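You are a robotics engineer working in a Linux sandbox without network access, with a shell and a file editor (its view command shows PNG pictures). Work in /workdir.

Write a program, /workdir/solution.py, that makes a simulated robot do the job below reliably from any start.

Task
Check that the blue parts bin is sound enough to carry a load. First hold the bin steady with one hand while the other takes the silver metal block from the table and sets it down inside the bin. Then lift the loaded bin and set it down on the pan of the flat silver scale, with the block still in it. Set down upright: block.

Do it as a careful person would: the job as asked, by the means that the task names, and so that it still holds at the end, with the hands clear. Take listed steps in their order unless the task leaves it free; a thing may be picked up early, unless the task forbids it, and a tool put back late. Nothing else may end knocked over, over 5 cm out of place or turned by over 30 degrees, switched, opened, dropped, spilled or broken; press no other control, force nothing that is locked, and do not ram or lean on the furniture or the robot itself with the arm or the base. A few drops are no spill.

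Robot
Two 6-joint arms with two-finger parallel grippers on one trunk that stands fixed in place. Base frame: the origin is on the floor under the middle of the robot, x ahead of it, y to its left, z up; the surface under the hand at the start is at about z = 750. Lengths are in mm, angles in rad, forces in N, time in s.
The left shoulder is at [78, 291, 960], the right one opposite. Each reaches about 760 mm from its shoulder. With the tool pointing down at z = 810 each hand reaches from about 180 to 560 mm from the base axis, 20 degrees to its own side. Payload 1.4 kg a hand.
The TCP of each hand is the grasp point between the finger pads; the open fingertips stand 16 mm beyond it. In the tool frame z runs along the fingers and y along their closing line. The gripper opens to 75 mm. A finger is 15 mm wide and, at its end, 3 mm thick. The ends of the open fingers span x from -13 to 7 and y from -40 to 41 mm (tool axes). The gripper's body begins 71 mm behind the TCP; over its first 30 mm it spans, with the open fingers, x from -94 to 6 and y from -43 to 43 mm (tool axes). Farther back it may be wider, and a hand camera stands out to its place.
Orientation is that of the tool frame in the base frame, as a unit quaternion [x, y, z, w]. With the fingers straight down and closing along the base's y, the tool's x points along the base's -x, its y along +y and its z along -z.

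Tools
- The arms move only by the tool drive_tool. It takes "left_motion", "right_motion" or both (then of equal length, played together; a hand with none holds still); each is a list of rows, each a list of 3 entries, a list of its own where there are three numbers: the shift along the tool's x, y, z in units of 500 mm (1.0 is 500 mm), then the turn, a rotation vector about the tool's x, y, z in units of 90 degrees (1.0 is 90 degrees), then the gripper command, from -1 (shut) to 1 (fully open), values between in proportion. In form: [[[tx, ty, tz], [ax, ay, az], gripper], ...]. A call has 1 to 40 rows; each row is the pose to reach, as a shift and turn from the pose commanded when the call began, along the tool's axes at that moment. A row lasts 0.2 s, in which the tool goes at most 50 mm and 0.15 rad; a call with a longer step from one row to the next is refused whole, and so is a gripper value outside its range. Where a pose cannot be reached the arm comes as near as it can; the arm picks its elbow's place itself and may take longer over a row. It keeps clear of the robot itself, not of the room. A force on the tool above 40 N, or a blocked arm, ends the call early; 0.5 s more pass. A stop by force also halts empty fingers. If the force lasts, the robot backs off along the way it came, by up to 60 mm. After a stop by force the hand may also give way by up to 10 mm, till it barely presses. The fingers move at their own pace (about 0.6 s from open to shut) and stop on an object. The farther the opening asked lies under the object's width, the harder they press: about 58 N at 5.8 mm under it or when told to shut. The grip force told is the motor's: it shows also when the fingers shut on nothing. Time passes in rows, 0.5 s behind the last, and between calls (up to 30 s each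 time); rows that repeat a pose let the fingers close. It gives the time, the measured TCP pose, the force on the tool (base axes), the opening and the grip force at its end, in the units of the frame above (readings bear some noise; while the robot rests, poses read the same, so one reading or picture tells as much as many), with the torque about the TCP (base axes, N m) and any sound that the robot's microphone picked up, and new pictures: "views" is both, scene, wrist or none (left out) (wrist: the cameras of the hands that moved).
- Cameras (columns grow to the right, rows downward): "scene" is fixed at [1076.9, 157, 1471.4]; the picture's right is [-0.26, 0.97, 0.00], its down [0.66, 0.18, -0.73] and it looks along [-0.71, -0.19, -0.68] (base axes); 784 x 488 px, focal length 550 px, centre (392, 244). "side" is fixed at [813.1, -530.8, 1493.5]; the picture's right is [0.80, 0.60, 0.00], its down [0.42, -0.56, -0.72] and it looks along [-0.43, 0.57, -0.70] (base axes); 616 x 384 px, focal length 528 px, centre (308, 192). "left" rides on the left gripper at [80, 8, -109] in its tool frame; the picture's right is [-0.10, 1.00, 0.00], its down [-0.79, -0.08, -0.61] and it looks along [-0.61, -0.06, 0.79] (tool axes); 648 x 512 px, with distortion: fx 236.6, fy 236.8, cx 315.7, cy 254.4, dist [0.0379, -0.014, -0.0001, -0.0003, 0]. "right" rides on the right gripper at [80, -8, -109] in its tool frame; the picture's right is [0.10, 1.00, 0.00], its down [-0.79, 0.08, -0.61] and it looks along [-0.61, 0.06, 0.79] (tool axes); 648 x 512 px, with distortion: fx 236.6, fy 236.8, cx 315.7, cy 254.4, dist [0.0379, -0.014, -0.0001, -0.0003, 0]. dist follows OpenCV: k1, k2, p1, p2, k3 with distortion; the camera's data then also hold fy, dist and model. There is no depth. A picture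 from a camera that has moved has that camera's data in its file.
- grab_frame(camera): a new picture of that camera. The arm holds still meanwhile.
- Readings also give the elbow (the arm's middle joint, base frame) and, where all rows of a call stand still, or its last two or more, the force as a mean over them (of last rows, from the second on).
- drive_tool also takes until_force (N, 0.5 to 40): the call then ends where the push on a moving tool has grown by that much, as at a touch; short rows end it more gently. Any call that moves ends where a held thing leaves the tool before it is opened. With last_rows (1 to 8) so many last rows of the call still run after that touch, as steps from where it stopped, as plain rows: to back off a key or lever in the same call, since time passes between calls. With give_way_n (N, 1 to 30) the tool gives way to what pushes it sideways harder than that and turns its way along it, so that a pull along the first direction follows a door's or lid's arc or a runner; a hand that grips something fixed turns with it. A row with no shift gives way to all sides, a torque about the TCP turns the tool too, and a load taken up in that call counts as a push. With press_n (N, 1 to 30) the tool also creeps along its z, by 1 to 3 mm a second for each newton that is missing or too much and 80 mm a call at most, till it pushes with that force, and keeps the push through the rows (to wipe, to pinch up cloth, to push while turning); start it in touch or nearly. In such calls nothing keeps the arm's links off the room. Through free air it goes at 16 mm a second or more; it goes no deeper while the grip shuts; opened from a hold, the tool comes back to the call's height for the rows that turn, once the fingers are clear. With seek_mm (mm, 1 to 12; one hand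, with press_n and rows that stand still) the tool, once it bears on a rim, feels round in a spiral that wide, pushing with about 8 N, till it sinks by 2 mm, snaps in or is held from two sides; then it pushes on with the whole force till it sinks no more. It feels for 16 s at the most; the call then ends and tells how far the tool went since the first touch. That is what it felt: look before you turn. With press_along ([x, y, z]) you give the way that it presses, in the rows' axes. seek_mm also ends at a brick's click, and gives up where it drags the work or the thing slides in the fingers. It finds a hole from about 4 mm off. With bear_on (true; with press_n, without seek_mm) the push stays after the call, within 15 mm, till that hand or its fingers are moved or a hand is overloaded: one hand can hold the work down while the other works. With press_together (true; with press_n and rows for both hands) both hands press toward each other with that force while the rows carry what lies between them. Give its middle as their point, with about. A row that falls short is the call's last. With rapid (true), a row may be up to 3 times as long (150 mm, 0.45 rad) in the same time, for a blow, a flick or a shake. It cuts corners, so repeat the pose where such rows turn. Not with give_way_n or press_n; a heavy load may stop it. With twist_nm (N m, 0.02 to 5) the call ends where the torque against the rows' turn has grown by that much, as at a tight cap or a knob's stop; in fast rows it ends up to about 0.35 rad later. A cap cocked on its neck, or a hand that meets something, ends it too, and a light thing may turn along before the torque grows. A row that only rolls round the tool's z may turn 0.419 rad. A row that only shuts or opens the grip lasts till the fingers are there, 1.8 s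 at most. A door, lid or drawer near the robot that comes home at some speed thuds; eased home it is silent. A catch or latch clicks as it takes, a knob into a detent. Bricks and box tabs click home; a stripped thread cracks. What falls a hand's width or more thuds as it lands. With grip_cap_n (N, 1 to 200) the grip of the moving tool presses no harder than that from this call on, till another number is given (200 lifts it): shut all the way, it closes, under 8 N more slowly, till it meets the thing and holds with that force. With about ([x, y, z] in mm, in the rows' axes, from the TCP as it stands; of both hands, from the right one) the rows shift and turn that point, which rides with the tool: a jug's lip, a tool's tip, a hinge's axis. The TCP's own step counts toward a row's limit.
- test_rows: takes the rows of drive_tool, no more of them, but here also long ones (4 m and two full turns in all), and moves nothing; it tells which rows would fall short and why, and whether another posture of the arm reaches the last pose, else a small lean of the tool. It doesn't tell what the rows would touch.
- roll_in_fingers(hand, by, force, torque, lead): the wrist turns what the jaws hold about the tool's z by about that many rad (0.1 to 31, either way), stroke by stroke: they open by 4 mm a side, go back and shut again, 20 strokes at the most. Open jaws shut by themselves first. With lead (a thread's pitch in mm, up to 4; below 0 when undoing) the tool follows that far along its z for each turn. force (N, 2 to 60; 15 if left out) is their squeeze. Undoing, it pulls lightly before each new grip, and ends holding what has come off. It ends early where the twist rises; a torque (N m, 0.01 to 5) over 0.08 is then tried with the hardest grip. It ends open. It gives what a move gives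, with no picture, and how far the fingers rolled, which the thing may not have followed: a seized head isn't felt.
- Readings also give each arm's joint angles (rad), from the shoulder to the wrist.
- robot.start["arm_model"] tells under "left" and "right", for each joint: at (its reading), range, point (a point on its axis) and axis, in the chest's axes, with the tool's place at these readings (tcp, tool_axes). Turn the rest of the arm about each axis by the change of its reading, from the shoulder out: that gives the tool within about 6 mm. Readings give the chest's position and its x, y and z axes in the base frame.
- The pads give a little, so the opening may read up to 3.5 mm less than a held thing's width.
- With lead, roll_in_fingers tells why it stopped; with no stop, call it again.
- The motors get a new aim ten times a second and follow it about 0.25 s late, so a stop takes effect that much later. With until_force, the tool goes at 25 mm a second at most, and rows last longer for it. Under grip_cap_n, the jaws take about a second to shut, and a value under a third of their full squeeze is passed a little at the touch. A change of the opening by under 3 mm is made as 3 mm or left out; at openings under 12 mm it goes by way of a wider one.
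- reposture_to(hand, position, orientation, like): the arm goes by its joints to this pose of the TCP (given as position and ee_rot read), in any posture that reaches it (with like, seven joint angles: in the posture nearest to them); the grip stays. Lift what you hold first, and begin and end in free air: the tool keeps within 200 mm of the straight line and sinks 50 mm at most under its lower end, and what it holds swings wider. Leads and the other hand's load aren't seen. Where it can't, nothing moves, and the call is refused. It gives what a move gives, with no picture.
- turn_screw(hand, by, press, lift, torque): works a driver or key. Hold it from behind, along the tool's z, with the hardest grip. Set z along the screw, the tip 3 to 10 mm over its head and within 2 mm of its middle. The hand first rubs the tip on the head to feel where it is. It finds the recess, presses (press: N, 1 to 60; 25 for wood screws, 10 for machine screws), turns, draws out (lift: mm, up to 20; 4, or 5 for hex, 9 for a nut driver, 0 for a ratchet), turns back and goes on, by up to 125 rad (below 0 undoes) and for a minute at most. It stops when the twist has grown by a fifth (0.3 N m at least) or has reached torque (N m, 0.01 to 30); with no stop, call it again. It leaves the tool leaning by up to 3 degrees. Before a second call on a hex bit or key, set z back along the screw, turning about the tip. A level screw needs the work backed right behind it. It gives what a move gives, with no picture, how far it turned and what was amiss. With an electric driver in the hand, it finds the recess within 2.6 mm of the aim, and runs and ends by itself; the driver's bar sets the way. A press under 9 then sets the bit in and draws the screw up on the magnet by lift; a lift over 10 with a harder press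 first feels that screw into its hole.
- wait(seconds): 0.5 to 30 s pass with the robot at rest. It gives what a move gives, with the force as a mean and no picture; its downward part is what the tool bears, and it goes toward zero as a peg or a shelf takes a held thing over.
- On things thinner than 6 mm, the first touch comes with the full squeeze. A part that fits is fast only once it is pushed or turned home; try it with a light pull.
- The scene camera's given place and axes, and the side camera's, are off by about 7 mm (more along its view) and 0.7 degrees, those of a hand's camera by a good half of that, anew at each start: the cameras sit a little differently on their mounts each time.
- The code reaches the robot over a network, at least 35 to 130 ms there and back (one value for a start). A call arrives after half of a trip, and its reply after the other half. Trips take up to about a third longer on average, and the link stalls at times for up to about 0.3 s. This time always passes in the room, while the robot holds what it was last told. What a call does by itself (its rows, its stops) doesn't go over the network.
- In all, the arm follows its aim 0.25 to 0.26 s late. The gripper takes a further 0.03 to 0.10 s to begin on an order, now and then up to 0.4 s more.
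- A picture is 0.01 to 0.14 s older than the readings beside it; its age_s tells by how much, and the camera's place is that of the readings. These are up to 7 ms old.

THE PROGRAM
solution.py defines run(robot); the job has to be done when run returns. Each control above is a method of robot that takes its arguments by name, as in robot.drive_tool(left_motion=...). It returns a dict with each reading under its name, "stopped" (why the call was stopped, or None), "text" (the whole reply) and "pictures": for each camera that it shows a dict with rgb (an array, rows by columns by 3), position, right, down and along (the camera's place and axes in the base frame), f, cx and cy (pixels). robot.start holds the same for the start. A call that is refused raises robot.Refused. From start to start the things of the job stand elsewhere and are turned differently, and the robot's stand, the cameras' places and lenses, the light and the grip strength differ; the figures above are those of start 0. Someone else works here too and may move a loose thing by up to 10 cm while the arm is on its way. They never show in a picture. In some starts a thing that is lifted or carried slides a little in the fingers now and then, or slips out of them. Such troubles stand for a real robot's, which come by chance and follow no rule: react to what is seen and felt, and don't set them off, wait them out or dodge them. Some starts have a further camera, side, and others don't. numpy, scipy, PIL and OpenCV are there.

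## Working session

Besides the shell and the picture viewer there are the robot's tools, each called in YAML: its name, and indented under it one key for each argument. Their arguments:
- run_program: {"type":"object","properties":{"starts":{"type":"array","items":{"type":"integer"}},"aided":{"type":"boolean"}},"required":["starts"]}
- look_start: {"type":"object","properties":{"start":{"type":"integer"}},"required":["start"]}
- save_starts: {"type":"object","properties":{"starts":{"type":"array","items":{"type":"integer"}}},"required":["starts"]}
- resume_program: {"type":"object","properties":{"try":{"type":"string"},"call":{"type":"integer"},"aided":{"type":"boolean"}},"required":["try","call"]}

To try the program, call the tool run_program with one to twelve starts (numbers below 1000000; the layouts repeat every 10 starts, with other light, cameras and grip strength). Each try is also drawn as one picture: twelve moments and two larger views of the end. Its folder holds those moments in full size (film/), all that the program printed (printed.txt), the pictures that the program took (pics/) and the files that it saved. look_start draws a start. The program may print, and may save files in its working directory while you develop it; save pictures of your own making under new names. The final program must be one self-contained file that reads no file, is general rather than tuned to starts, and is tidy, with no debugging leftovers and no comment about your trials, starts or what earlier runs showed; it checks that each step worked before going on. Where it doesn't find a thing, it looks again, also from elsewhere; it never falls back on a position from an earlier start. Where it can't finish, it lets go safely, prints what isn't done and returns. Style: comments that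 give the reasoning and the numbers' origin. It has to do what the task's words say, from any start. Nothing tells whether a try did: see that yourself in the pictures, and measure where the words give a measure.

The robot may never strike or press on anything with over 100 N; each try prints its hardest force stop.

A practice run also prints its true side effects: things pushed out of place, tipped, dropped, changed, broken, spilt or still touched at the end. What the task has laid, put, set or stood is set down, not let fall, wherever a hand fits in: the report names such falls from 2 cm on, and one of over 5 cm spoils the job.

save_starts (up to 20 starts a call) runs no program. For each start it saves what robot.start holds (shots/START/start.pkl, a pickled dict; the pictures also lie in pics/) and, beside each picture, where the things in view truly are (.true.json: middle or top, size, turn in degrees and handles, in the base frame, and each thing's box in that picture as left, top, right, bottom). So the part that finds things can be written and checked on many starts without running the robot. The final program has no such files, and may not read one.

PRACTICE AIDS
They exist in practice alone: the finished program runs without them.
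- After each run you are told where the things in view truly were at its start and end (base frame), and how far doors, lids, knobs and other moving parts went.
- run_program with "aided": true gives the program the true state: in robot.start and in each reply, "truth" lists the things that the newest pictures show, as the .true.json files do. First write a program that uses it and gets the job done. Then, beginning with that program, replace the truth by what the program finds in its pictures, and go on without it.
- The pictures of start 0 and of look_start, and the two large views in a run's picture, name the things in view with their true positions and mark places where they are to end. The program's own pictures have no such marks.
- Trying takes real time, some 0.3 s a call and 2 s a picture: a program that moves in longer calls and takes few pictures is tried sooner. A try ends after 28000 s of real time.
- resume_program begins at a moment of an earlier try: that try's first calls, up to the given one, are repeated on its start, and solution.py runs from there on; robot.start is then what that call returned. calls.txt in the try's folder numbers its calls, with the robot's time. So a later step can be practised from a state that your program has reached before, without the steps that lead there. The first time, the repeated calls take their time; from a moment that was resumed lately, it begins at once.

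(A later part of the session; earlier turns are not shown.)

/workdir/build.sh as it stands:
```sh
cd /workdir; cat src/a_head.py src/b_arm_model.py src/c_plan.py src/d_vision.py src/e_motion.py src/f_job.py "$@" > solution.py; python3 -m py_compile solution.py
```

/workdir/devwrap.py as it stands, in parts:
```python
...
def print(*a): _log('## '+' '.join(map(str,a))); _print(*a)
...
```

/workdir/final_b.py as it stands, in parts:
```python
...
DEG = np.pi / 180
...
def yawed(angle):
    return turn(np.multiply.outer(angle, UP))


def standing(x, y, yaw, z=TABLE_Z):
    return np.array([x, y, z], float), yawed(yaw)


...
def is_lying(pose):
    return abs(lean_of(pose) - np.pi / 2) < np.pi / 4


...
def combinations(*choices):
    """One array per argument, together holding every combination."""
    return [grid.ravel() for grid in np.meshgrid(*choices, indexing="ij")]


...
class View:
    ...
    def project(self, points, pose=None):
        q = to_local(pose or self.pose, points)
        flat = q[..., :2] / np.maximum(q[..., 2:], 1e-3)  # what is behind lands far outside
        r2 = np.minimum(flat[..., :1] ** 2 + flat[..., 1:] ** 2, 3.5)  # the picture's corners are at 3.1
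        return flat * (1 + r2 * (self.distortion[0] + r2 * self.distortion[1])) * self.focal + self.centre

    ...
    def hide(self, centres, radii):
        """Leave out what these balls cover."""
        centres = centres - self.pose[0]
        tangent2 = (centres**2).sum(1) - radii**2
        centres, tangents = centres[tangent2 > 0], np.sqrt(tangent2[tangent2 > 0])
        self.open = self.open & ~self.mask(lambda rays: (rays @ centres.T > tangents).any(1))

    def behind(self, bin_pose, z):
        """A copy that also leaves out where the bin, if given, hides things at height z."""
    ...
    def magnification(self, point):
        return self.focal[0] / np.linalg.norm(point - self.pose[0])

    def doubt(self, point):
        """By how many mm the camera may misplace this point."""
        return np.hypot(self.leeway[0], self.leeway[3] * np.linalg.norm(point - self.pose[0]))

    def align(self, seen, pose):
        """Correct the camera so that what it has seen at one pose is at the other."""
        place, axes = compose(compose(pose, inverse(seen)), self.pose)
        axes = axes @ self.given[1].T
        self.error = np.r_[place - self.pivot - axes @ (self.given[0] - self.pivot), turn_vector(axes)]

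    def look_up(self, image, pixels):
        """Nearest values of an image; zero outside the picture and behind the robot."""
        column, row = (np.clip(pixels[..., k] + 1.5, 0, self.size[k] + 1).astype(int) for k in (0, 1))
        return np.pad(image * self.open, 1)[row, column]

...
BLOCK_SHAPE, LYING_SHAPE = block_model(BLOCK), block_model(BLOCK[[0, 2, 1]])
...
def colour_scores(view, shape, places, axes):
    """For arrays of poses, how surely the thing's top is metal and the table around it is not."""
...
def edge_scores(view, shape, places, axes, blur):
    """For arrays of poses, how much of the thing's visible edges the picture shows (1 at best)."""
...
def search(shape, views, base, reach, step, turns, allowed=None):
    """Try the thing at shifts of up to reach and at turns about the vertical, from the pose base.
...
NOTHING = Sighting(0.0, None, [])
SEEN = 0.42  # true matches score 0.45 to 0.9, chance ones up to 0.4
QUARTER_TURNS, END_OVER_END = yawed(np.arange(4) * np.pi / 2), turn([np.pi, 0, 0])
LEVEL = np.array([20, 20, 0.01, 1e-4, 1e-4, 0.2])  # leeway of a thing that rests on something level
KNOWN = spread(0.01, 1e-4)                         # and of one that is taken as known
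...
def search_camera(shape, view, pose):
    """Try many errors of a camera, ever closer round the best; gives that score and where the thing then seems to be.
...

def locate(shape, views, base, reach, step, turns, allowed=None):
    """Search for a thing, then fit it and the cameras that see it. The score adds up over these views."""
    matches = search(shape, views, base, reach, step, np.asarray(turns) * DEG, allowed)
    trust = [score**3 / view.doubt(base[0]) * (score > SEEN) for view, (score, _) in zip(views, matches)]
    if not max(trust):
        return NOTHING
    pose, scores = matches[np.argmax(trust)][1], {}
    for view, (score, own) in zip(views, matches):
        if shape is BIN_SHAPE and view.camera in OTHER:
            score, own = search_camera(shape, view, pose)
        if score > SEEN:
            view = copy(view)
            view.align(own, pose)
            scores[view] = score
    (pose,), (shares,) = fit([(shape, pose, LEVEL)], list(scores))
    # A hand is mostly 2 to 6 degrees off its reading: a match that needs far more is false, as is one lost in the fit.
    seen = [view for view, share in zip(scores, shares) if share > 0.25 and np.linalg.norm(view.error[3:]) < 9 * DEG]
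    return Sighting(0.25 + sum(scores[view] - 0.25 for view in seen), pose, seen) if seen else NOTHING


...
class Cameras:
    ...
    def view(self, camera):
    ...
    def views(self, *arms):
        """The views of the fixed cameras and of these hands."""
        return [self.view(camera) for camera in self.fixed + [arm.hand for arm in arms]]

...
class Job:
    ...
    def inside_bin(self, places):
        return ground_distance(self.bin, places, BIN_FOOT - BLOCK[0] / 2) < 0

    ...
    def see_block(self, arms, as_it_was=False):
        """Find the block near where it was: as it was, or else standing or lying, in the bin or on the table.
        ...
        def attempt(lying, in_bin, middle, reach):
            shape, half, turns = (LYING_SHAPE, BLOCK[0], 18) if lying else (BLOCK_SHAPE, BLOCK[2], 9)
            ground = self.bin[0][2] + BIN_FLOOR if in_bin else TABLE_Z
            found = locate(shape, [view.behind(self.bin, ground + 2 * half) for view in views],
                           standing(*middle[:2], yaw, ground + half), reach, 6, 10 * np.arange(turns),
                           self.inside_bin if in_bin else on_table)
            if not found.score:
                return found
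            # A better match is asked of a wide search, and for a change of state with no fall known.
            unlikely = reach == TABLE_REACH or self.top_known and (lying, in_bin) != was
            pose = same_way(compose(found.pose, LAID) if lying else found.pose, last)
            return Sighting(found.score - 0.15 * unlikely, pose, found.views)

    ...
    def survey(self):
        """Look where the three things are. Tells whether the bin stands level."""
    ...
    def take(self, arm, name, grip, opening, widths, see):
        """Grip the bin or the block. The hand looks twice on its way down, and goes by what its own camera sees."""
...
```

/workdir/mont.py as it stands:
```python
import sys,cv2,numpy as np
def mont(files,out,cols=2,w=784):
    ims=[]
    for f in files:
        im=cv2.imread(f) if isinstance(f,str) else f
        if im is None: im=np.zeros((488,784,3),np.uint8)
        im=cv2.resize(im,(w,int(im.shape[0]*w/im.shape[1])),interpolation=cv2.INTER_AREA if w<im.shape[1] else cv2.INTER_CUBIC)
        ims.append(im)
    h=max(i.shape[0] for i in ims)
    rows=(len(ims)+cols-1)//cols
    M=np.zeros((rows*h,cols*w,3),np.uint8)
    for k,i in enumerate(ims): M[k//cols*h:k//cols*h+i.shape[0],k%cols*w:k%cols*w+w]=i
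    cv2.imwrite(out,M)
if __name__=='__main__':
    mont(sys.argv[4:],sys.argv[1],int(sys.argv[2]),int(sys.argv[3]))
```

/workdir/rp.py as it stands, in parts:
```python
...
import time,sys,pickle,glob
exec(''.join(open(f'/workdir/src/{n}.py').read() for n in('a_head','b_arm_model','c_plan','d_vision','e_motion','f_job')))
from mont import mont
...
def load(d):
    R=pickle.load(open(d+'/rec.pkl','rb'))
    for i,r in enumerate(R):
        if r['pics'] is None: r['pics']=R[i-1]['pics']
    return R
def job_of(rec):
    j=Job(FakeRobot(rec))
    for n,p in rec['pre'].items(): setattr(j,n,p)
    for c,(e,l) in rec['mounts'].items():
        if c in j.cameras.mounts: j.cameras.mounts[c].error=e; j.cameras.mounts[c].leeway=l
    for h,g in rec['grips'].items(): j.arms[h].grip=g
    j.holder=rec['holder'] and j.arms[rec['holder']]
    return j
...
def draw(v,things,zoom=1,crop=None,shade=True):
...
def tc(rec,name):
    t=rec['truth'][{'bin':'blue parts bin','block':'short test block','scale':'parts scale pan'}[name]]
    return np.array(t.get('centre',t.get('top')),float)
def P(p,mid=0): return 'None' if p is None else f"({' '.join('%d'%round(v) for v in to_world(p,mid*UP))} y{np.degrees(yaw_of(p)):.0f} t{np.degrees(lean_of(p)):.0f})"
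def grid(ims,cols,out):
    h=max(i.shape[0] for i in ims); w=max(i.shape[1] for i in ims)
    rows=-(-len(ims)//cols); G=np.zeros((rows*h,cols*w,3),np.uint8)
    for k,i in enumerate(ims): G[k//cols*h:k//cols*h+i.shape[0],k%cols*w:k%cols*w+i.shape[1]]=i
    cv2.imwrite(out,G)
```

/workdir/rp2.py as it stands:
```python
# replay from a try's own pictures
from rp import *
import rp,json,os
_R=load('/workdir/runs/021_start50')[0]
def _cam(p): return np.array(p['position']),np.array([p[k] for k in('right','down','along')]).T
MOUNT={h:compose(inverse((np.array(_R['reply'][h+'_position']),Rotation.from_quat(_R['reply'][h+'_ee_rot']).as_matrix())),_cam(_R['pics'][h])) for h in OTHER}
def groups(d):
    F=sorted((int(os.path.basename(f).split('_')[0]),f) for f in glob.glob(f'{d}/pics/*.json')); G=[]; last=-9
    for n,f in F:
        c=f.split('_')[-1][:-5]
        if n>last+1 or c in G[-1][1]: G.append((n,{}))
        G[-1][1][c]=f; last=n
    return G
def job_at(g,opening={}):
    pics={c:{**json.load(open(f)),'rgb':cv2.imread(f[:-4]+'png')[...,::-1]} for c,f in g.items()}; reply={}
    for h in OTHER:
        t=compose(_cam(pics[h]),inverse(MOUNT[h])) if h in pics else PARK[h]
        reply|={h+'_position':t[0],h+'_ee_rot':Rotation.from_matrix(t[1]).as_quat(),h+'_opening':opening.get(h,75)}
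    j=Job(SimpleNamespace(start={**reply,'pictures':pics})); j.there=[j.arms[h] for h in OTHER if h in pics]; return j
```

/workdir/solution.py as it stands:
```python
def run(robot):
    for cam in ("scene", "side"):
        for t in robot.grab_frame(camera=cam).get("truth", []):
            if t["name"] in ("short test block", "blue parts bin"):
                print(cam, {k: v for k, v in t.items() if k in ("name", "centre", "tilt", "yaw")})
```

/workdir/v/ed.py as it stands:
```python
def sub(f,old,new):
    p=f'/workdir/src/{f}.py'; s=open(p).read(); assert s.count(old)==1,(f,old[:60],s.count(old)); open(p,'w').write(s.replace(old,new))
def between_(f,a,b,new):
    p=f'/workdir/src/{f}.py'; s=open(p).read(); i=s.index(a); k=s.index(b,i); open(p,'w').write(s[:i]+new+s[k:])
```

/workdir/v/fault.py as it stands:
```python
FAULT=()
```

resume_program:
  try: "029_start121"
  call: 202
  aided: true

```text
start 121: the program ran to its end; ended at 253 s after 2 calls; force stops 0; side effects: none; picture: runs/030_start121/film.png
truly, at the start (base frame, mm): blue parts bin middle [523.0, 33.0, 812.0], turned 21.0 degrees; short test block middle [269.0, -54.0, 787.0], turned -87.0 degrees; cover bin top [523.0, 33.0, 754.0], turned 21.0 degrees; parts scale pan top [677.0, 214.0, 768.0], turned -135.0 degrees; usb stick middle [316.0, -269.0, 754.0], turned -65.0 degrees; speed dial middle [488.0, -279.0, 804.0], turned to 70.0 degrees (shut 0.0, open 70.0); probe button middle [517.0, -248.0, 798.0], slid to -0.0 (shut 0.0, open 3.0); parts scale tare button middle [565.0, 248.0, 769.0], slid to -0.0 (shut 0.0, open 2.0); down button middle [538.0, -223.0, 798.0], slid to -0.0 (shut 0.0, open 3.0); cycle button middle [539.0, -267.0, 798.0],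 slid to -0.0 (shut 0.0, open 3.0); power switch middle [573.0, -194.0, 798.0], turned to 20.0 degrees (shut 0.0, open 20.0); up button middle [560.0, -241.0, 798.0], slid to -0.0 (shut 0.0, open 3.0); emergency stop middle [534.0, -317.0, 815.0], slid to 0.0 (shut 0.0, open 7.0); jog box middle [558.0, -260.0, 773.0], turned -129.0 degrees; parts scale middle [665.0, 226.0, 759.0], turned -135.0 degrees
truly, at the end (base frame, mm): blue parts bin middle [693.0, 224.0, 830.0], turned 23.0 degrees; short test block middle [722.0, 168.0, 809.0], turned -157.0 degrees; cover bin top [693.0, 224.0, 772.0], turned 23.0 degrees; parts scale pan top [677.0, 214.0, 768.0], turned -135.0 degrees; speed dial middle [488.0, -279.0, 804.0], turned to 70.0 degrees (shut 0.0, open 70.0); usb stick middle [316.0, -269.0, 754.0], turned -65.0 degrees; emergency stop middle [534.0, -317.0, 815.0], slid to 0.0 (shut 0.0, open 7.0); probe button middle [517.0, -248.0, 798.0], slid to -0.0 (shut 0.0, open 3.0); cycle button middle [539.0, -267.0, 798.0], slid to -0.0 (shut 0.0, open 3.0); down button middle [538.0, -223.0, 798.0], slid to -0.0 (shut 0.0, open 3.0); up button middle [560.0, -241.0, 798.0], slid to -0.0 (shut 0.0, open 3.0); jog box middle [558.0, -260.0, 773.0], turned -129.0 degrees; power switch middle [573.0, -194.0, 798.0], turned to 20.0 degrees (shut 0.0, open 20.0); parts scale tare button middle [565.0, 248.0, 769.0], slid to -0.0 (shut 0.0, open 2.0); parts scale middle [665.0, 226.0, 759.0], turned -135.0 degrees
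truly, parts that move: speed dial turns from 0 (shut) to 70 (open) degrees: 70 at the start, 70 to 70 on the way, 70 at the end; probe button slides from 0 (shut) to 3 (open) mm: -0 at the start, -0 to -0 on the way, -0 at the end; parts scale tare button slides from 0 (shut) to 2 (open) mm: -0 at the start, -0 to -0 on the way, -0 at the end; down button slides from 0 (shut) to 3 (open) mm: -0 at the start, -0 to -0 on the way, -0 at the end; cycle button slides from 0 (shut) to 3 (open) mm: -0 at the start, -0 to -0 on the way, -0 at the end; power switch turns from 0 (shut) to 20 (open) degrees: 20 at the start, 20 to 20 on the way, 20 at the end; up button slides from 0 (shut) to 3 (open) mm: -0 at the start, -0 to -0 on the way, -0 at the end; emergency stop slides from 0 (shut) to 7 (open) mm: 0 at the start, 0 to 0 on the way, 0 at the end
scene {'name': 'blue parts bin', 'centre': [693.0, 224.0, 830.0], 'yaw': 23.0, 'tilt': 0}
scene {'name': 'short test block', 'centre': [722.0, 168.0, 809.0], 'yaw': -157.0, 'tilt': 0}
side {'name': 'blue parts bin', 'centre': [693.0, 224.0, 830.0], 'yaw': 23.0, 'tilt': 0}
side {'name': 'short test block', 'centre': [722.0, 168.0, 809.0], 'yaw': -157.0, 'tilt': 0}
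```

resume_program:
  try: "029_start125"
  call: 192
  aided: true

```text
start 125: the program ran to its end; ended at 228 s after 2 calls; force stops 0; side effects: none; picture: runs/031_start125/film.png
truly, at the start (base frame, mm): blue parts bin middle [438.0, -13.0, 812.0], turned -115.0 degrees; short test block middle [259.0, -96.0, 787.0], turned -86.0 degrees; cover bin top [438.0, -13.0, 754.0], turned -115.0 degrees; parts scale pan top [677.0, 143.0, 768.0], turned -135.0 degrees; parts scale tare button middle [565.0, 178.0, 769.0], slid to -0.0 (shut 0.0, open 2.0); usb stick middle [316.0, -340.0, 754.0], turned -65.0 degrees; speed dial middle [488.0, -350.0, 804.0], turned to 70.0 degrees (shut 0.0, open 70.0); probe button middle [517.0, -319.0, 798.0], slid to -0.0 (shut 0.0, open 3.0); down button middle [538.0, -293.0, 798.0], slid to -0.0 (shut 0.0, open 3.0); parts scale middle [665.0, 156.0, 759.0], turned -135.0 degrees; power switch middle [573.0, -264.0, 798.0], turned to 20.0 degrees (shut 0.0, open 20.0); cycle button middle [539.0, -337.0, 798.0], slid to -0.0 (shut 0.0, open 3.0); up button middle [560.0, -311.0, 798.0], slid to -0.0 (shut 0.0, open 3.0)
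truly, at the end (base frame, mm): blue parts bin middle [686.0, 130.0, 830.0], turned -47.0 degrees; short test block middle [714.0, 159.0, 809.0], turned 133.0 degrees; cover bin top [686.0, 130.0, 772.0], turned -47.0 degrees; usb stick middle [316.0, -340.0, 754.0], turned -65.0 degrees; speed dial middle [488.0, -350.0, 804.0], turned to 70.0 degrees (shut 0.0, open 70.0); probe button middle [517.0, -319.0, 798.0], slid to -0.0 (shut 0.0, open 3.0); emergency stop middle [534.0, -387.0, 815.0], slid to 0.0 (shut 0.0, open 7.0); down button middle [538.0, -293.0, 798.0], slid to -0.0 (shut 0.0, open 3.0); cycle button middle [539.0, -337.0, 798.0], slid to -0.0 (shut 0.0, open 3.0); up button middle [560.0, -311.0, 798.0], slid to -0.0 (shut 0.0, open 3.0); jog box middle [558.0, -330.0, 773.0], turned -129.0 degrees; power switch middle [573.0, -264.0, 798.0], turned to 20.0 degrees (shut 0.0, open 20.0); parts scale tare button middle [565.0, 178.0, 769.0], slid to -0.0 (shut 0.0, open 2.0); parts scale middle [665.0, 156.0, 759.0], turned -135.0 degrees
truly, parts that move: parts scale tare button slides from 0 (shut) to 2 (open) mm: -0 at the start, -0 to -0 on the way, -0 at the end; speed dial turns from 0 (shut) to 70 (open) degrees: 70 at the start, 70 to 70 on the way, 70 at the end; probe button slides from 0 (shut) to 3 (open) mm: -0 at the start, -0 to -0 on the way, -0 at the end; down button slides from 0 (shut) to 3 (open) mm: -0 at the start, -0 to -0 on the way, -0 at the end; power switch turns from 0 (shut) to 20 (open) degrees: 20 at the start, 20 to 20 on the way, 20 at the end; cycle button slides from 0 (shut) to 3 (open) mm: -0 at the start, -0 to -0 on the way, -0 at the end; up button slides from 0 (shut) to 3 (open) mm: -0 at the start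, -0 to -0 on the way, -0 at the end; emergency stop slides from 0 (shut) to 7 (open) mm: 0 at the start, 0 to 0 on the way, 0 at the end
scene {'name': 'blue parts bin', 'centre': [686.0, 130.0, 830.0], 'yaw': -47.0, 'tilt': 0}
scene {'name': 'short test block', 'centre': [714.0, 159.0, 809.0], 'yaw': 133.0, 'tilt': 0}
side {'name': 'blue parts bin', 'centre': [686.0, 130.0, 830.0], 'yaw': -47.0, 'tilt': 0}
side {'name': 'short test block', 'centre': [714.0, 159.0, 809.0], 'yaw': 133.0, 'tilt': 0}
```

resume_program:
  try: "029_start129"
  call: 209
  aided: true

```text
start 129: the program ran to its end; ended at 232 s after 2 calls; force stops 0; side effects: none; picture: runs/032_start129/film.png
truly, at the start (base frame, mm): blue parts bin middle [474.0, 4.0, 812.0], turned -132.0 degrees; short test block middle [313.0, -159.0, 787.0], turned -174.0 degrees; cover bin top [474.0, 4.0, 754.0], turned -132.0 degrees; parts scale pan top [677.0, 143.0, 768.0], turned -135.0 degrees; usb stick middle [316.0, -340.0, 754.0], turned -65.0 degrees; speed dial middle [488.0, -350.0, 804.0], turned to 70.0 degrees (shut 0.0, open 70.0); probe button middle [517.0, -319.0, 798.0], slid to -0.0 (shut 0.0, open 3.0); down button middle [538.0, -293.0, 798.0], slid to -0.0 (shut 0.0, open 3.0); power switch middle [573.0, -264.0, 798.0], turned to 20.0 degrees (shut 0.0, open 20.0); cycle button middle [539.0, -337.0, 798.0], slid to -0.0 (shut 0.0, open 3.0); up button middle [560.0, -312.0, 798.0], slid to -0.0 (shut 0.0, open 3.0); jog box middle [558.0, -330.0, 773.0], turned -129.0 degrees; emergency stop middle [534.0, -387.0, 815.0], slid to 0.0 (shut 0.0, open 7.0); parts scale tare button middle [565.0, 177.0, 769.0], slid to -0.0 (shut 0.0, open 2.0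)
truly, at the end (base frame, mm): blue parts bin middle [680.0, 141.0, 830.0], turned -47.0 degrees; short test block middle [709.0, 173.0, 809.0], turned -136.0 degrees; cover bin top [680.0, 141.0, 772.0], turned -47.0 degrees; parts scale pan top [677.0, 143.0, 768.0], turned -135.0 degrees; usb stick middle [316.0, -340.0, 754.0], turned -65.0 degrees; speed dial middle [488.0, -350.0, 804.0], turned to 70.0 degrees (shut 0.0, open 70.0); probe button middle [517.0, -319.0, 798.0], slid to -0.0 (shut 0.0, open 3.0); emergency stop middle [534.0, -387.0, 815.0], slid to 0.0 (shut 0.0, open 7.0); down button middle [538.0, -293.0, 798.0], slid to -0.0 (shut 0.0, open 3.0); cycle button middle [539.0, -337.0, 798.0], slid to -0.0 (shut 0.0, open 3.0); up button middle [560.0, -312.0, 798.0], slid to -0.0 (shut 0.0, open 3.0); power switch middle [573.0, -264.0, 798.0], turned to 20.0 degrees (shut 0.0, open 20.0); jog box middle [558.0, -330.0, 773.0], turned -129.0 degrees; parts scale tare button middle [565.0, 177.0, 769.0], slid to -0.0 (shut 0.0, open 2.0)
truly, parts that move: speed dial turns from 0 (shut) to 70 (open) degrees: 70 at the start, 70 to 70 on the way, 70 at the end; probe button slides from 0 (shut) to 3 (open) mm: -0 at the start, -0 to -0 on the way, -0 at the end; down button slides from 0 (shut) to 3 (open) mm: -0 at the start, -0 to -0 on the way, -0 at the end; power switch turns from 0 (shut) to 20 (open) degrees: 20 at the start, 20 to 20 on the way, 20 at the end; cycle button slides from 0 (shut) to 3 (open) mm: -0 at the start, -0 to -0 on the way, -0 at the end; up button slides from 0 (shut) to 3 (open) mm: -0 at the start, -0 to -0 on the way, -0 at the end; emergency stop slides from 0 (shut) to 7 (open) mm: 0 at the start, 0 to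 0 on the way, 0 at the end; parts scale tare button slides from 0 (shut) to 2 (open) mm: -0 at the start, -0 to -0 on the way, -0 at the end
scene {'name': 'blue parts bin', 'centre': [680.0, 141.0, 830.0], 'yaw': -47.0, 'tilt': 0}
scene {'name': 'short test block', 'centre': [709.0, 173.0, 809.0], 'yaw': -136.0, 'tilt': 0}
side {'name': 'blue parts bin', 'centre': [680.0, 141.0, 830.0], 'yaw': -47.0, 'tilt': 0}
side {'name': 'short test block', 'centre': [709.0, 173.0, 809.0], 'yaw': -136.0, 'tilt': 0}
```

```bash
cd /workdir && sh build.sh && cmp solution.py final_b.py && cmp solution.py runs/029_start129/solution.py && echo same; export OMP_NUM_THREADS=1 OPENBLAS_NUM_THREADS=1; cat > t52.py <<'EOF'
from rp2 import *
G=groups('runs/028_start115')
j=job_at(G[0][1]); j.look_at=lambda *a:False; j.park=lambda a:None; j.survey(); print(P(j.block))
for n,g in G:
    if 'right' in g and 20<n<45:
        k=job_at(g,{'right':66}); k.bin,k.block,k.scale=j.bin,j.block,j.scale
        for c in k.cameras.fixed: k.cameras.mounts[c]=j.cameras.mounts[c]
        v=k.cameras.view('right').behind(k.bin,825)
        f=k.see_block([k.arms['right']],as_it_was=True)
        (sc,pose),=search(BLOCK_SHAPE,[v],j.block,60,6,np.arange(9)*10*DEG)
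        # edge-only best
        dx,dy,a=combinations(np.arange(-42,43,6.),np.arange(-42,43,6.),np.arange(9)*10*DEG)
        pl,ax=j.block[0]+np.c_[dx,dy,0*dx],yawed(a)@j.block[1]
        e=edge_scores(v,BLOCK_SHAPE,pl,ax,3.); b=e.argmax()
        top=v.project(pl[b]+BLOCK_SHAPE.top@ax[b].T); ar=v.project(pl[b]+BLOCK_SHAPE.around@ax[b].T)
        print(n,round(f.score,2),[x.camera for x in f.views],'own',round(sc,2),'edge',e[b].round(2),P((pl[b],ax[b])),'colour',colour_scores(v,BLOCK_SHAPE,pl[b:b+1],ax[b:b+1]).round(2),
              'metal',v.look_up(v.metal,top).mean().round(2),'light',v.look_up(v.light,top).mean().round(2),'warm',v.look_up(v.warmth,top).mean().round(2),'other',v.look_up(v.other,ar).mean().round(2))
EOF
python3 t52.py
```

```text
same
(256 -97 787 y4 t0)
21 0.74 ['scene', 'side'] own 0.31 edge 0.31 (250 -109 787 y4 t0) colour [1.] metal 1.0 light 4.69 warm -0.02 other 1.0
25 0.0 [] own 0.4 edge 0.37 (256 -109 787 y4 t0) colour [1.] metal 1.0 light 4.75 warm -0.02 other 1.0
32 0.8 ['scene', 'right'] own 0.57 edge 0.59 (262 -73 787 y84 t0) colour [1.] metal 1.0 light 4.63 warm -0.04 other 1.0
37 0.74 ['scene', 'side'] own 0.32 edge 0.34 (250 -109 787 y4 t0) colour [1.] metal 1.0 light 4.72 warm -0.02 other 0.99
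41 0.0 [] own 0.36 edge 0.34 (256 -109 787 y84 t0) colour [1.] metal 1.0 light 4.7 warm -0.03 other 1.0
```

```bash
cd /workdir && export OMP_NUM_THREADS=1 OPENBLAS_NUM_THREADS=1; cat > t53.py <<'EOF'
from rp2 import *
G=groups('runs/028_start115'); ims=[]
K=standing(259,-96,4*DEG,787.5)
j=job_at(G[0][1]); j.look_at=lambda *a:False; j.park=lambda a:None; j.survey()
for n,g in G:
    if 'right' in g and n in (21,25,37,41):
        k=job_at(g,{'right':66}); v=view(k,'right'); rgb=v.rgb; v=v.behind(j.bin,825)
        (sc,pose),=search(BLOCK_SHAPE,[v],K,60,6,np.arange(9)*10*DEG)
        s2,p2=search_camera(BLOCK_SHAPE,v,K)
        print(n,round(sc,2),P(pose),'cam',round(s2,2),P(p2),[round(float(edge_scores(v,BLOCK_SHAPE,p2[0][None],p2[1][None],b)[0]),2) for b in (1.3,2,3,4,6)],'mag',v.magnification(K[0]))
        v.rgb=np.clip(rgb*1.6,0,255).astype(np.uint8)
        ims.append(draw(v,[(BLOCK_SHAPE,p2)],2,(K[0],90)))
grid(ims,4,'v/a.png')
EOF
python3 t53.py
```

```text
21 0.4 (253 -108 788 y4 t0) cam 0.47 (249 -95 777 y3 t2) [0.45, 0.48, 0.46, 0.41, 0.28] mag 0.8476852196885735
25 0.42 (259 -108 788 y84 t0) cam 0.56 (252 -95 780 y3 t5) [0.5, 0.58, 0.59, 0.57, 0.5] mag 1.3105117317040227
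37 0.42 (253 -108 788 y4 t0) cam 0.47 (250 -93 773 y5 t2) [0.44, 0.49, 0.49, 0.46, 0.33] mag 0.8535537378350773
41 0.42 (259 -108 788 y84 t0) cam 0.47 (254 -98 781 y2 t3) [0.39, 0.48, 0.51, 0.5, 0.44] mag 1.2951974665144987
```

View /workdir/v/a.png

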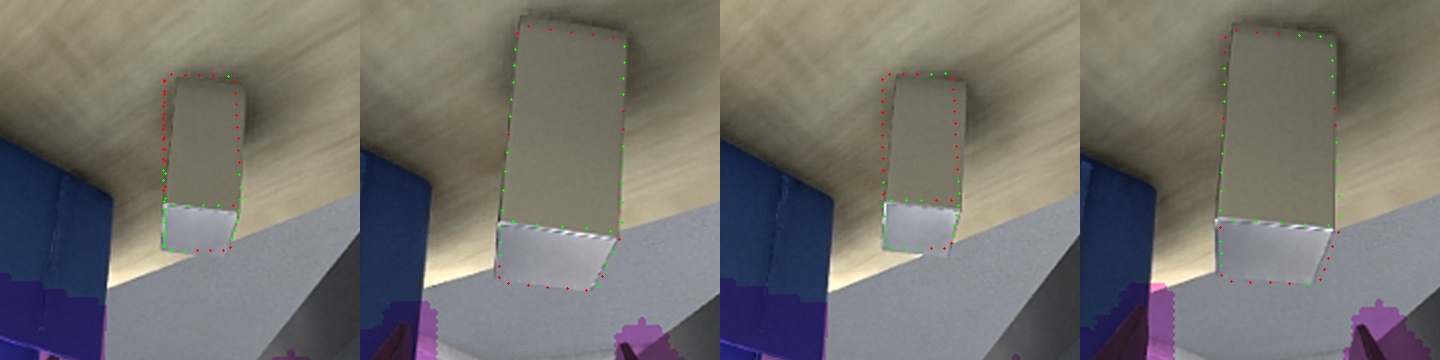

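```bash
cd /workdir && export OMP_NUM_THREADS=1 OPENBLAS_NUM_THREADS=1; ls -d runs/0*/rec.pkl | wc -l; cat > t54.py <<'EOF'
# margins of the hand's own view of the block in take(); and what a camera-error search would add
from rp import *
from multiprocessing import Pool
def one(f):
    out=[]; d=f[:-8]
    try: R=load(d)
    except Exception: return out
    for r in R:
        if r['name']!='see_block' or not (r['kw'].get('as_it_was') or (len(r['args'])>1 and r['args'][1] is True)) or len(r['args'][0])!=1: continue
        try:
            j=job_of(r); h=r['args'][0][0]; last=j.block; lying=is_lying(last)
            if j.inside_bin(last[0]): continue
            shape,half,turns=(LYING_SHAPE,BLOCK[0],18) if lying else (BLOCK_SHAPE,BLOCK[2],9)
            lw=last[1][:,2 if lying else 1]; yaw=np.arctan2(-lw[0],lw[1])
            v=j.cameras.view(h).behind(j.bin,TABLE_Z+2*half); T=tc(r,'block')
            base=standing(*T[:2],yaw,TABLE_Z+half)
            (sc,own),=search(shape,[v],base,54,6,10*DEG*np.arange(turns))
            s2,p2=search_camera(shape,v,own) if sc>0 else (0,None)
            # chance: same, with the block itself left out
            w=copy(v); w.hide(own[0][None],np.array([60.]))
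            (c,cown),=search(shape,[w],base,130,6,10*DEG*np.arange(turns))
            c2=search_camera(shape,w,cown)[0] if c>0 else 0
            out.append((d[5:],r['n'],lying,sc,s2,c,c2))
        except Exception as e: pass
    return out
if __name__=='__main__':
    F=[f for f in sorted(glob.glob('runs/0*/rec.pkl')) if int(f[5:8])>=17]
    R=sum(Pool(2).map(one,F,chunksize=1),[]); pickle.dump(R,open('v/t54.pkl','wb'))
    A=np.array([r[3:] for r in R]); print(len(R)); np.set_printoptions(precision=2)
    for k,n in enumerate(('own','own+cam','chance','chance+cam')): print(n,np.percentile(A[:,k],[0,2,5,10,25,50,90,98,100]))
    for r in R:
        if r[3]<0.48 or r[6]>0.38: print(r[:3],np.round(r[3:],2))
EOF
timeout 570 python3 t54.py
```

```text
62
140
own [0.   0.39 0.53 0.56 0.62 0.67 0.79 0.88 0.93]
own+cam [0.   0.56 0.65 0.69 0.72 0.77 0.86 0.96 0.96]
chance [0.   0.   0.   0.   0.   0.   0.3  0.36 0.41]
chance+cam [0.   0.   0.   0.   0.   0.   0.32 0.44 0.48]
('018_start17', 22, np.False_) [0.41 0.77 0.   0.  ]
('018_start22', 43, np.False_) [0.67 0.75 0.26 0.44]
('019_start25', 23, np.False_) [0.42 0.39 0.26 0.26]
('020_start41', 39, np.True_) [0.62 0.8  0.39 0.41]
('020_start42', 56, np.True_) [0.59 0.79 0.39 0.47]
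('020_start49', 52, np.False_) [0. 0. 0. 0.]
('027_start67', 108, np.True_) [0.   0.   0.28 0.34]
('027_start67', 127, np.True_) [0.31 0.77 0.33 0.41]
('027_start67', 241, np.True_) [0.76 0.81 0.31 0.48]
('027_start67', 278, np.False_) [0.63 0.77 0.41 0.44]
```

```bash
cd /workdir && export OMP_NUM_THREADS=1 OPENBLAS_NUM_THREADS=1; for d in runs/022* runs/028* runs/029*; do ls $d/pics/*_side.png >/dev/null 2>&1 || echo "no side: $d"; done; ls -d shots/* | wc -l; for d in shots/*/; do ls $d/pics/*side.png >/dev/null 2>&1 || echo -n "noside $d "; done; echo
cd v && cat > e14.py <<'EOF'
from ed import *
sub('d_vision','''SEEN = 0.42  # true matches score 0.45 to 0.9, chance ones up to 0.4
''','''SEEN = 0.42  # true matches score 0.45 to 0.9, chance ones up to 0.4
FAINT = 0.3  # but metal against the grey floor has next to no outline, and a tipped camera misses more of it
''')
between_('d_vision','def locate(shape','    (pose,), (shares,) = fit([(shape, pose, LEVEL)]','''def locate(shape, views, base, reach, step, turns, allowed=None, expected=False):
    """Search for a thing, then fit it and the cameras that see it. The score adds up over these views.

    If the thing is expected at base, a hand's faint match right there is worth a closer try.
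    """
    matches = search(shape, views, base, reach, step, np.asarray(turns) * DEG, allowed)
    faint = [expected and view.camera in OTHER and FAINT < score <= SEEN and gap(own, base)[0] < 35
             for view, (score, own) in zip(views, matches)]
    trust = [score**3 / view.doubt(base[0]) * (score > SEEN or retry)
             for view, (score, _), retry in zip(views, matches, faint)]
    if not max(trust):
        return NOTHING
    pose, scores = matches[np.argmax(trust)][1], {}
    for view, (score, own), retry in zip(views, matches, faint):
        if retry or shape is BIN_SHAPE and view.camera in OTHER:
            score, own = search_camera(shape, view, own if retry else pose)
        if score > SEEN:
            view = copy(view)
            view.align(own, pose)
            scores[view] = score
''')
sub('f_job','''                           self.inside_bin if in_bin else on_table)''','''                           self.inside_bin if in_bin else on_table, expected=as_it_was)''')
EOF
python3 e14.py; cd ..; awk 'length>120{print FILENAME": "FNR}' src/*.py
cat > t55.py <<'EOF'
from rp2 import *
G=groups('runs/028_start115')
j=job_at(G[0][1]); j.look_at=lambda *a:False; j.park=lambda a:None; j.survey()
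for n,g in G:
    if 'right' in g and n in (21,25,37,41):
        k=job_at(g,{'right':66}); k.bin,k.block,k.scale=j.bin,j.block,j.scale
        for c in k.cameras.fixed: k.cameras.mounts[c]=j.cameras.mounts[c]
        if n in (25,41): k.arms['right'].error=err; k.arms['right'].leeway=HAND_LEEWAY*.7
        f=k.see_block([k.arms['right']],as_it_was=True); err=f.views[-1].error if f.views else np.zeros(6)
        print(n,round(f.score,2),P(f.pose),[x.camera for x in f.views],np.r_[err[:3],np.degrees(err[3:])])
import rp
for d,n in (('018_start17',22),('019_start25',23),('020_start49',52),('027_start67',108),('027_start67',127)):
    for r in load('runs/'+d):
        if r['n']==n and r['name']=='see_block':
            for F in (0.42,0.3):
                rp.FAINT=F; j=job_of(r); f=j.see_block([j.arms[h] for h in r['args'][0]],as_it_was=True); err=f.views[-1].error if f.views else np.zeros(6)
                print(d,n,F,round(f.score,2),P(f.pose),tc(r,'block'),[x.camera for x in f.views],np.r_[err[:3],np.degrees(err[3:])])
EOF
python3 t55.py
```

```text
40

21 0.96 (256 -97 788 y3 t0) ['scene', 'side', 'right'] [-2.7 -1.4  6.6  0.9 -5.   2.4]
25 0.78 (256 -97 787 y4 t0) ['side', 'right'] [-4.6 -1.4  8.   1.3 -5.7  3.1]
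37 0.99 (256 -98 788 y4 t0) ['scene', 'side', 'right'] [-2.4 -1.2  3.4  2.  -4.3  2. ]
41 0.65 (257 -96 787 y3 t0) ['side', 'right'] [-4.  -1.9  8.5  1.9 -5.1  2.9]
018_start17 22 0.42 1.11 (483 -197 787 y-40 t0) [ 486. -202.  787.] ['scene', 'side'] [ 3.  -2.5  3.2 -0.1 -0.2  0.3]
018_start17 22 0.3 1.5 (483 -197 788 y-40 t0) [ 486. -202.  787.] ['scene', 'side', 'right'] [-10.1  -5.2  -4.8   0.9   4.2  -1.2]
019_start25 23 0.42 0.47 (262 -104 788 y3 t0) [259. -96. 787.] ['right'] [ 3.9 -0.2  4.9  1.9 -5.6  3.7]
019_start25 23 0.3 0.47 (262 -104 788 y3 t0) [259. -96. 787.] ['right'] [ 3.9 -0.2  4.9  1.9 -5.6  3.7]
020_start49 52 0.42 0.0 None [514. -25. 791.] [] [0. 0. 0. 0. 0. 0.]
020_start49 52 0.3 0.0 None [514. -25. 791.] [] [0. 0. 0. 0. 0. 0.]
027_start67 108 0.42 0.5 (428 -222 768 y0 t90) [ 425. -220.  768.] ['scene'] [ -6.5   3.7 -11.2   0.4  -0.4  -0.7]
027_start67 108 0.3 0.5 (428 -222 768 y0 t90) [ 425. -220.  768.] ['scene'] [ -6.5   3.7 -11.2   0.4  -0.4  -0.7]
027_start67 127 0.42 0.42 (415 -224 768 y-2 t90) [ 412. -222.  768.] ['side'] [ 2.7 -1.1  5.3  0.3 -0.2  0.2]
027_start67 127 0.3 0.81 (415 -223 768 y0 t90) [ 412. -222.  768.] ['side', 'right'] [ 0.6 -2.8 -5.9 -1.2  4.8 -0.9]
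```

```bash
cd /workdir && echo "FAULT=('noside',)" > v/fault.py; sh build.sh devwrap.py v/fault.py
```

```text
(no output)
```

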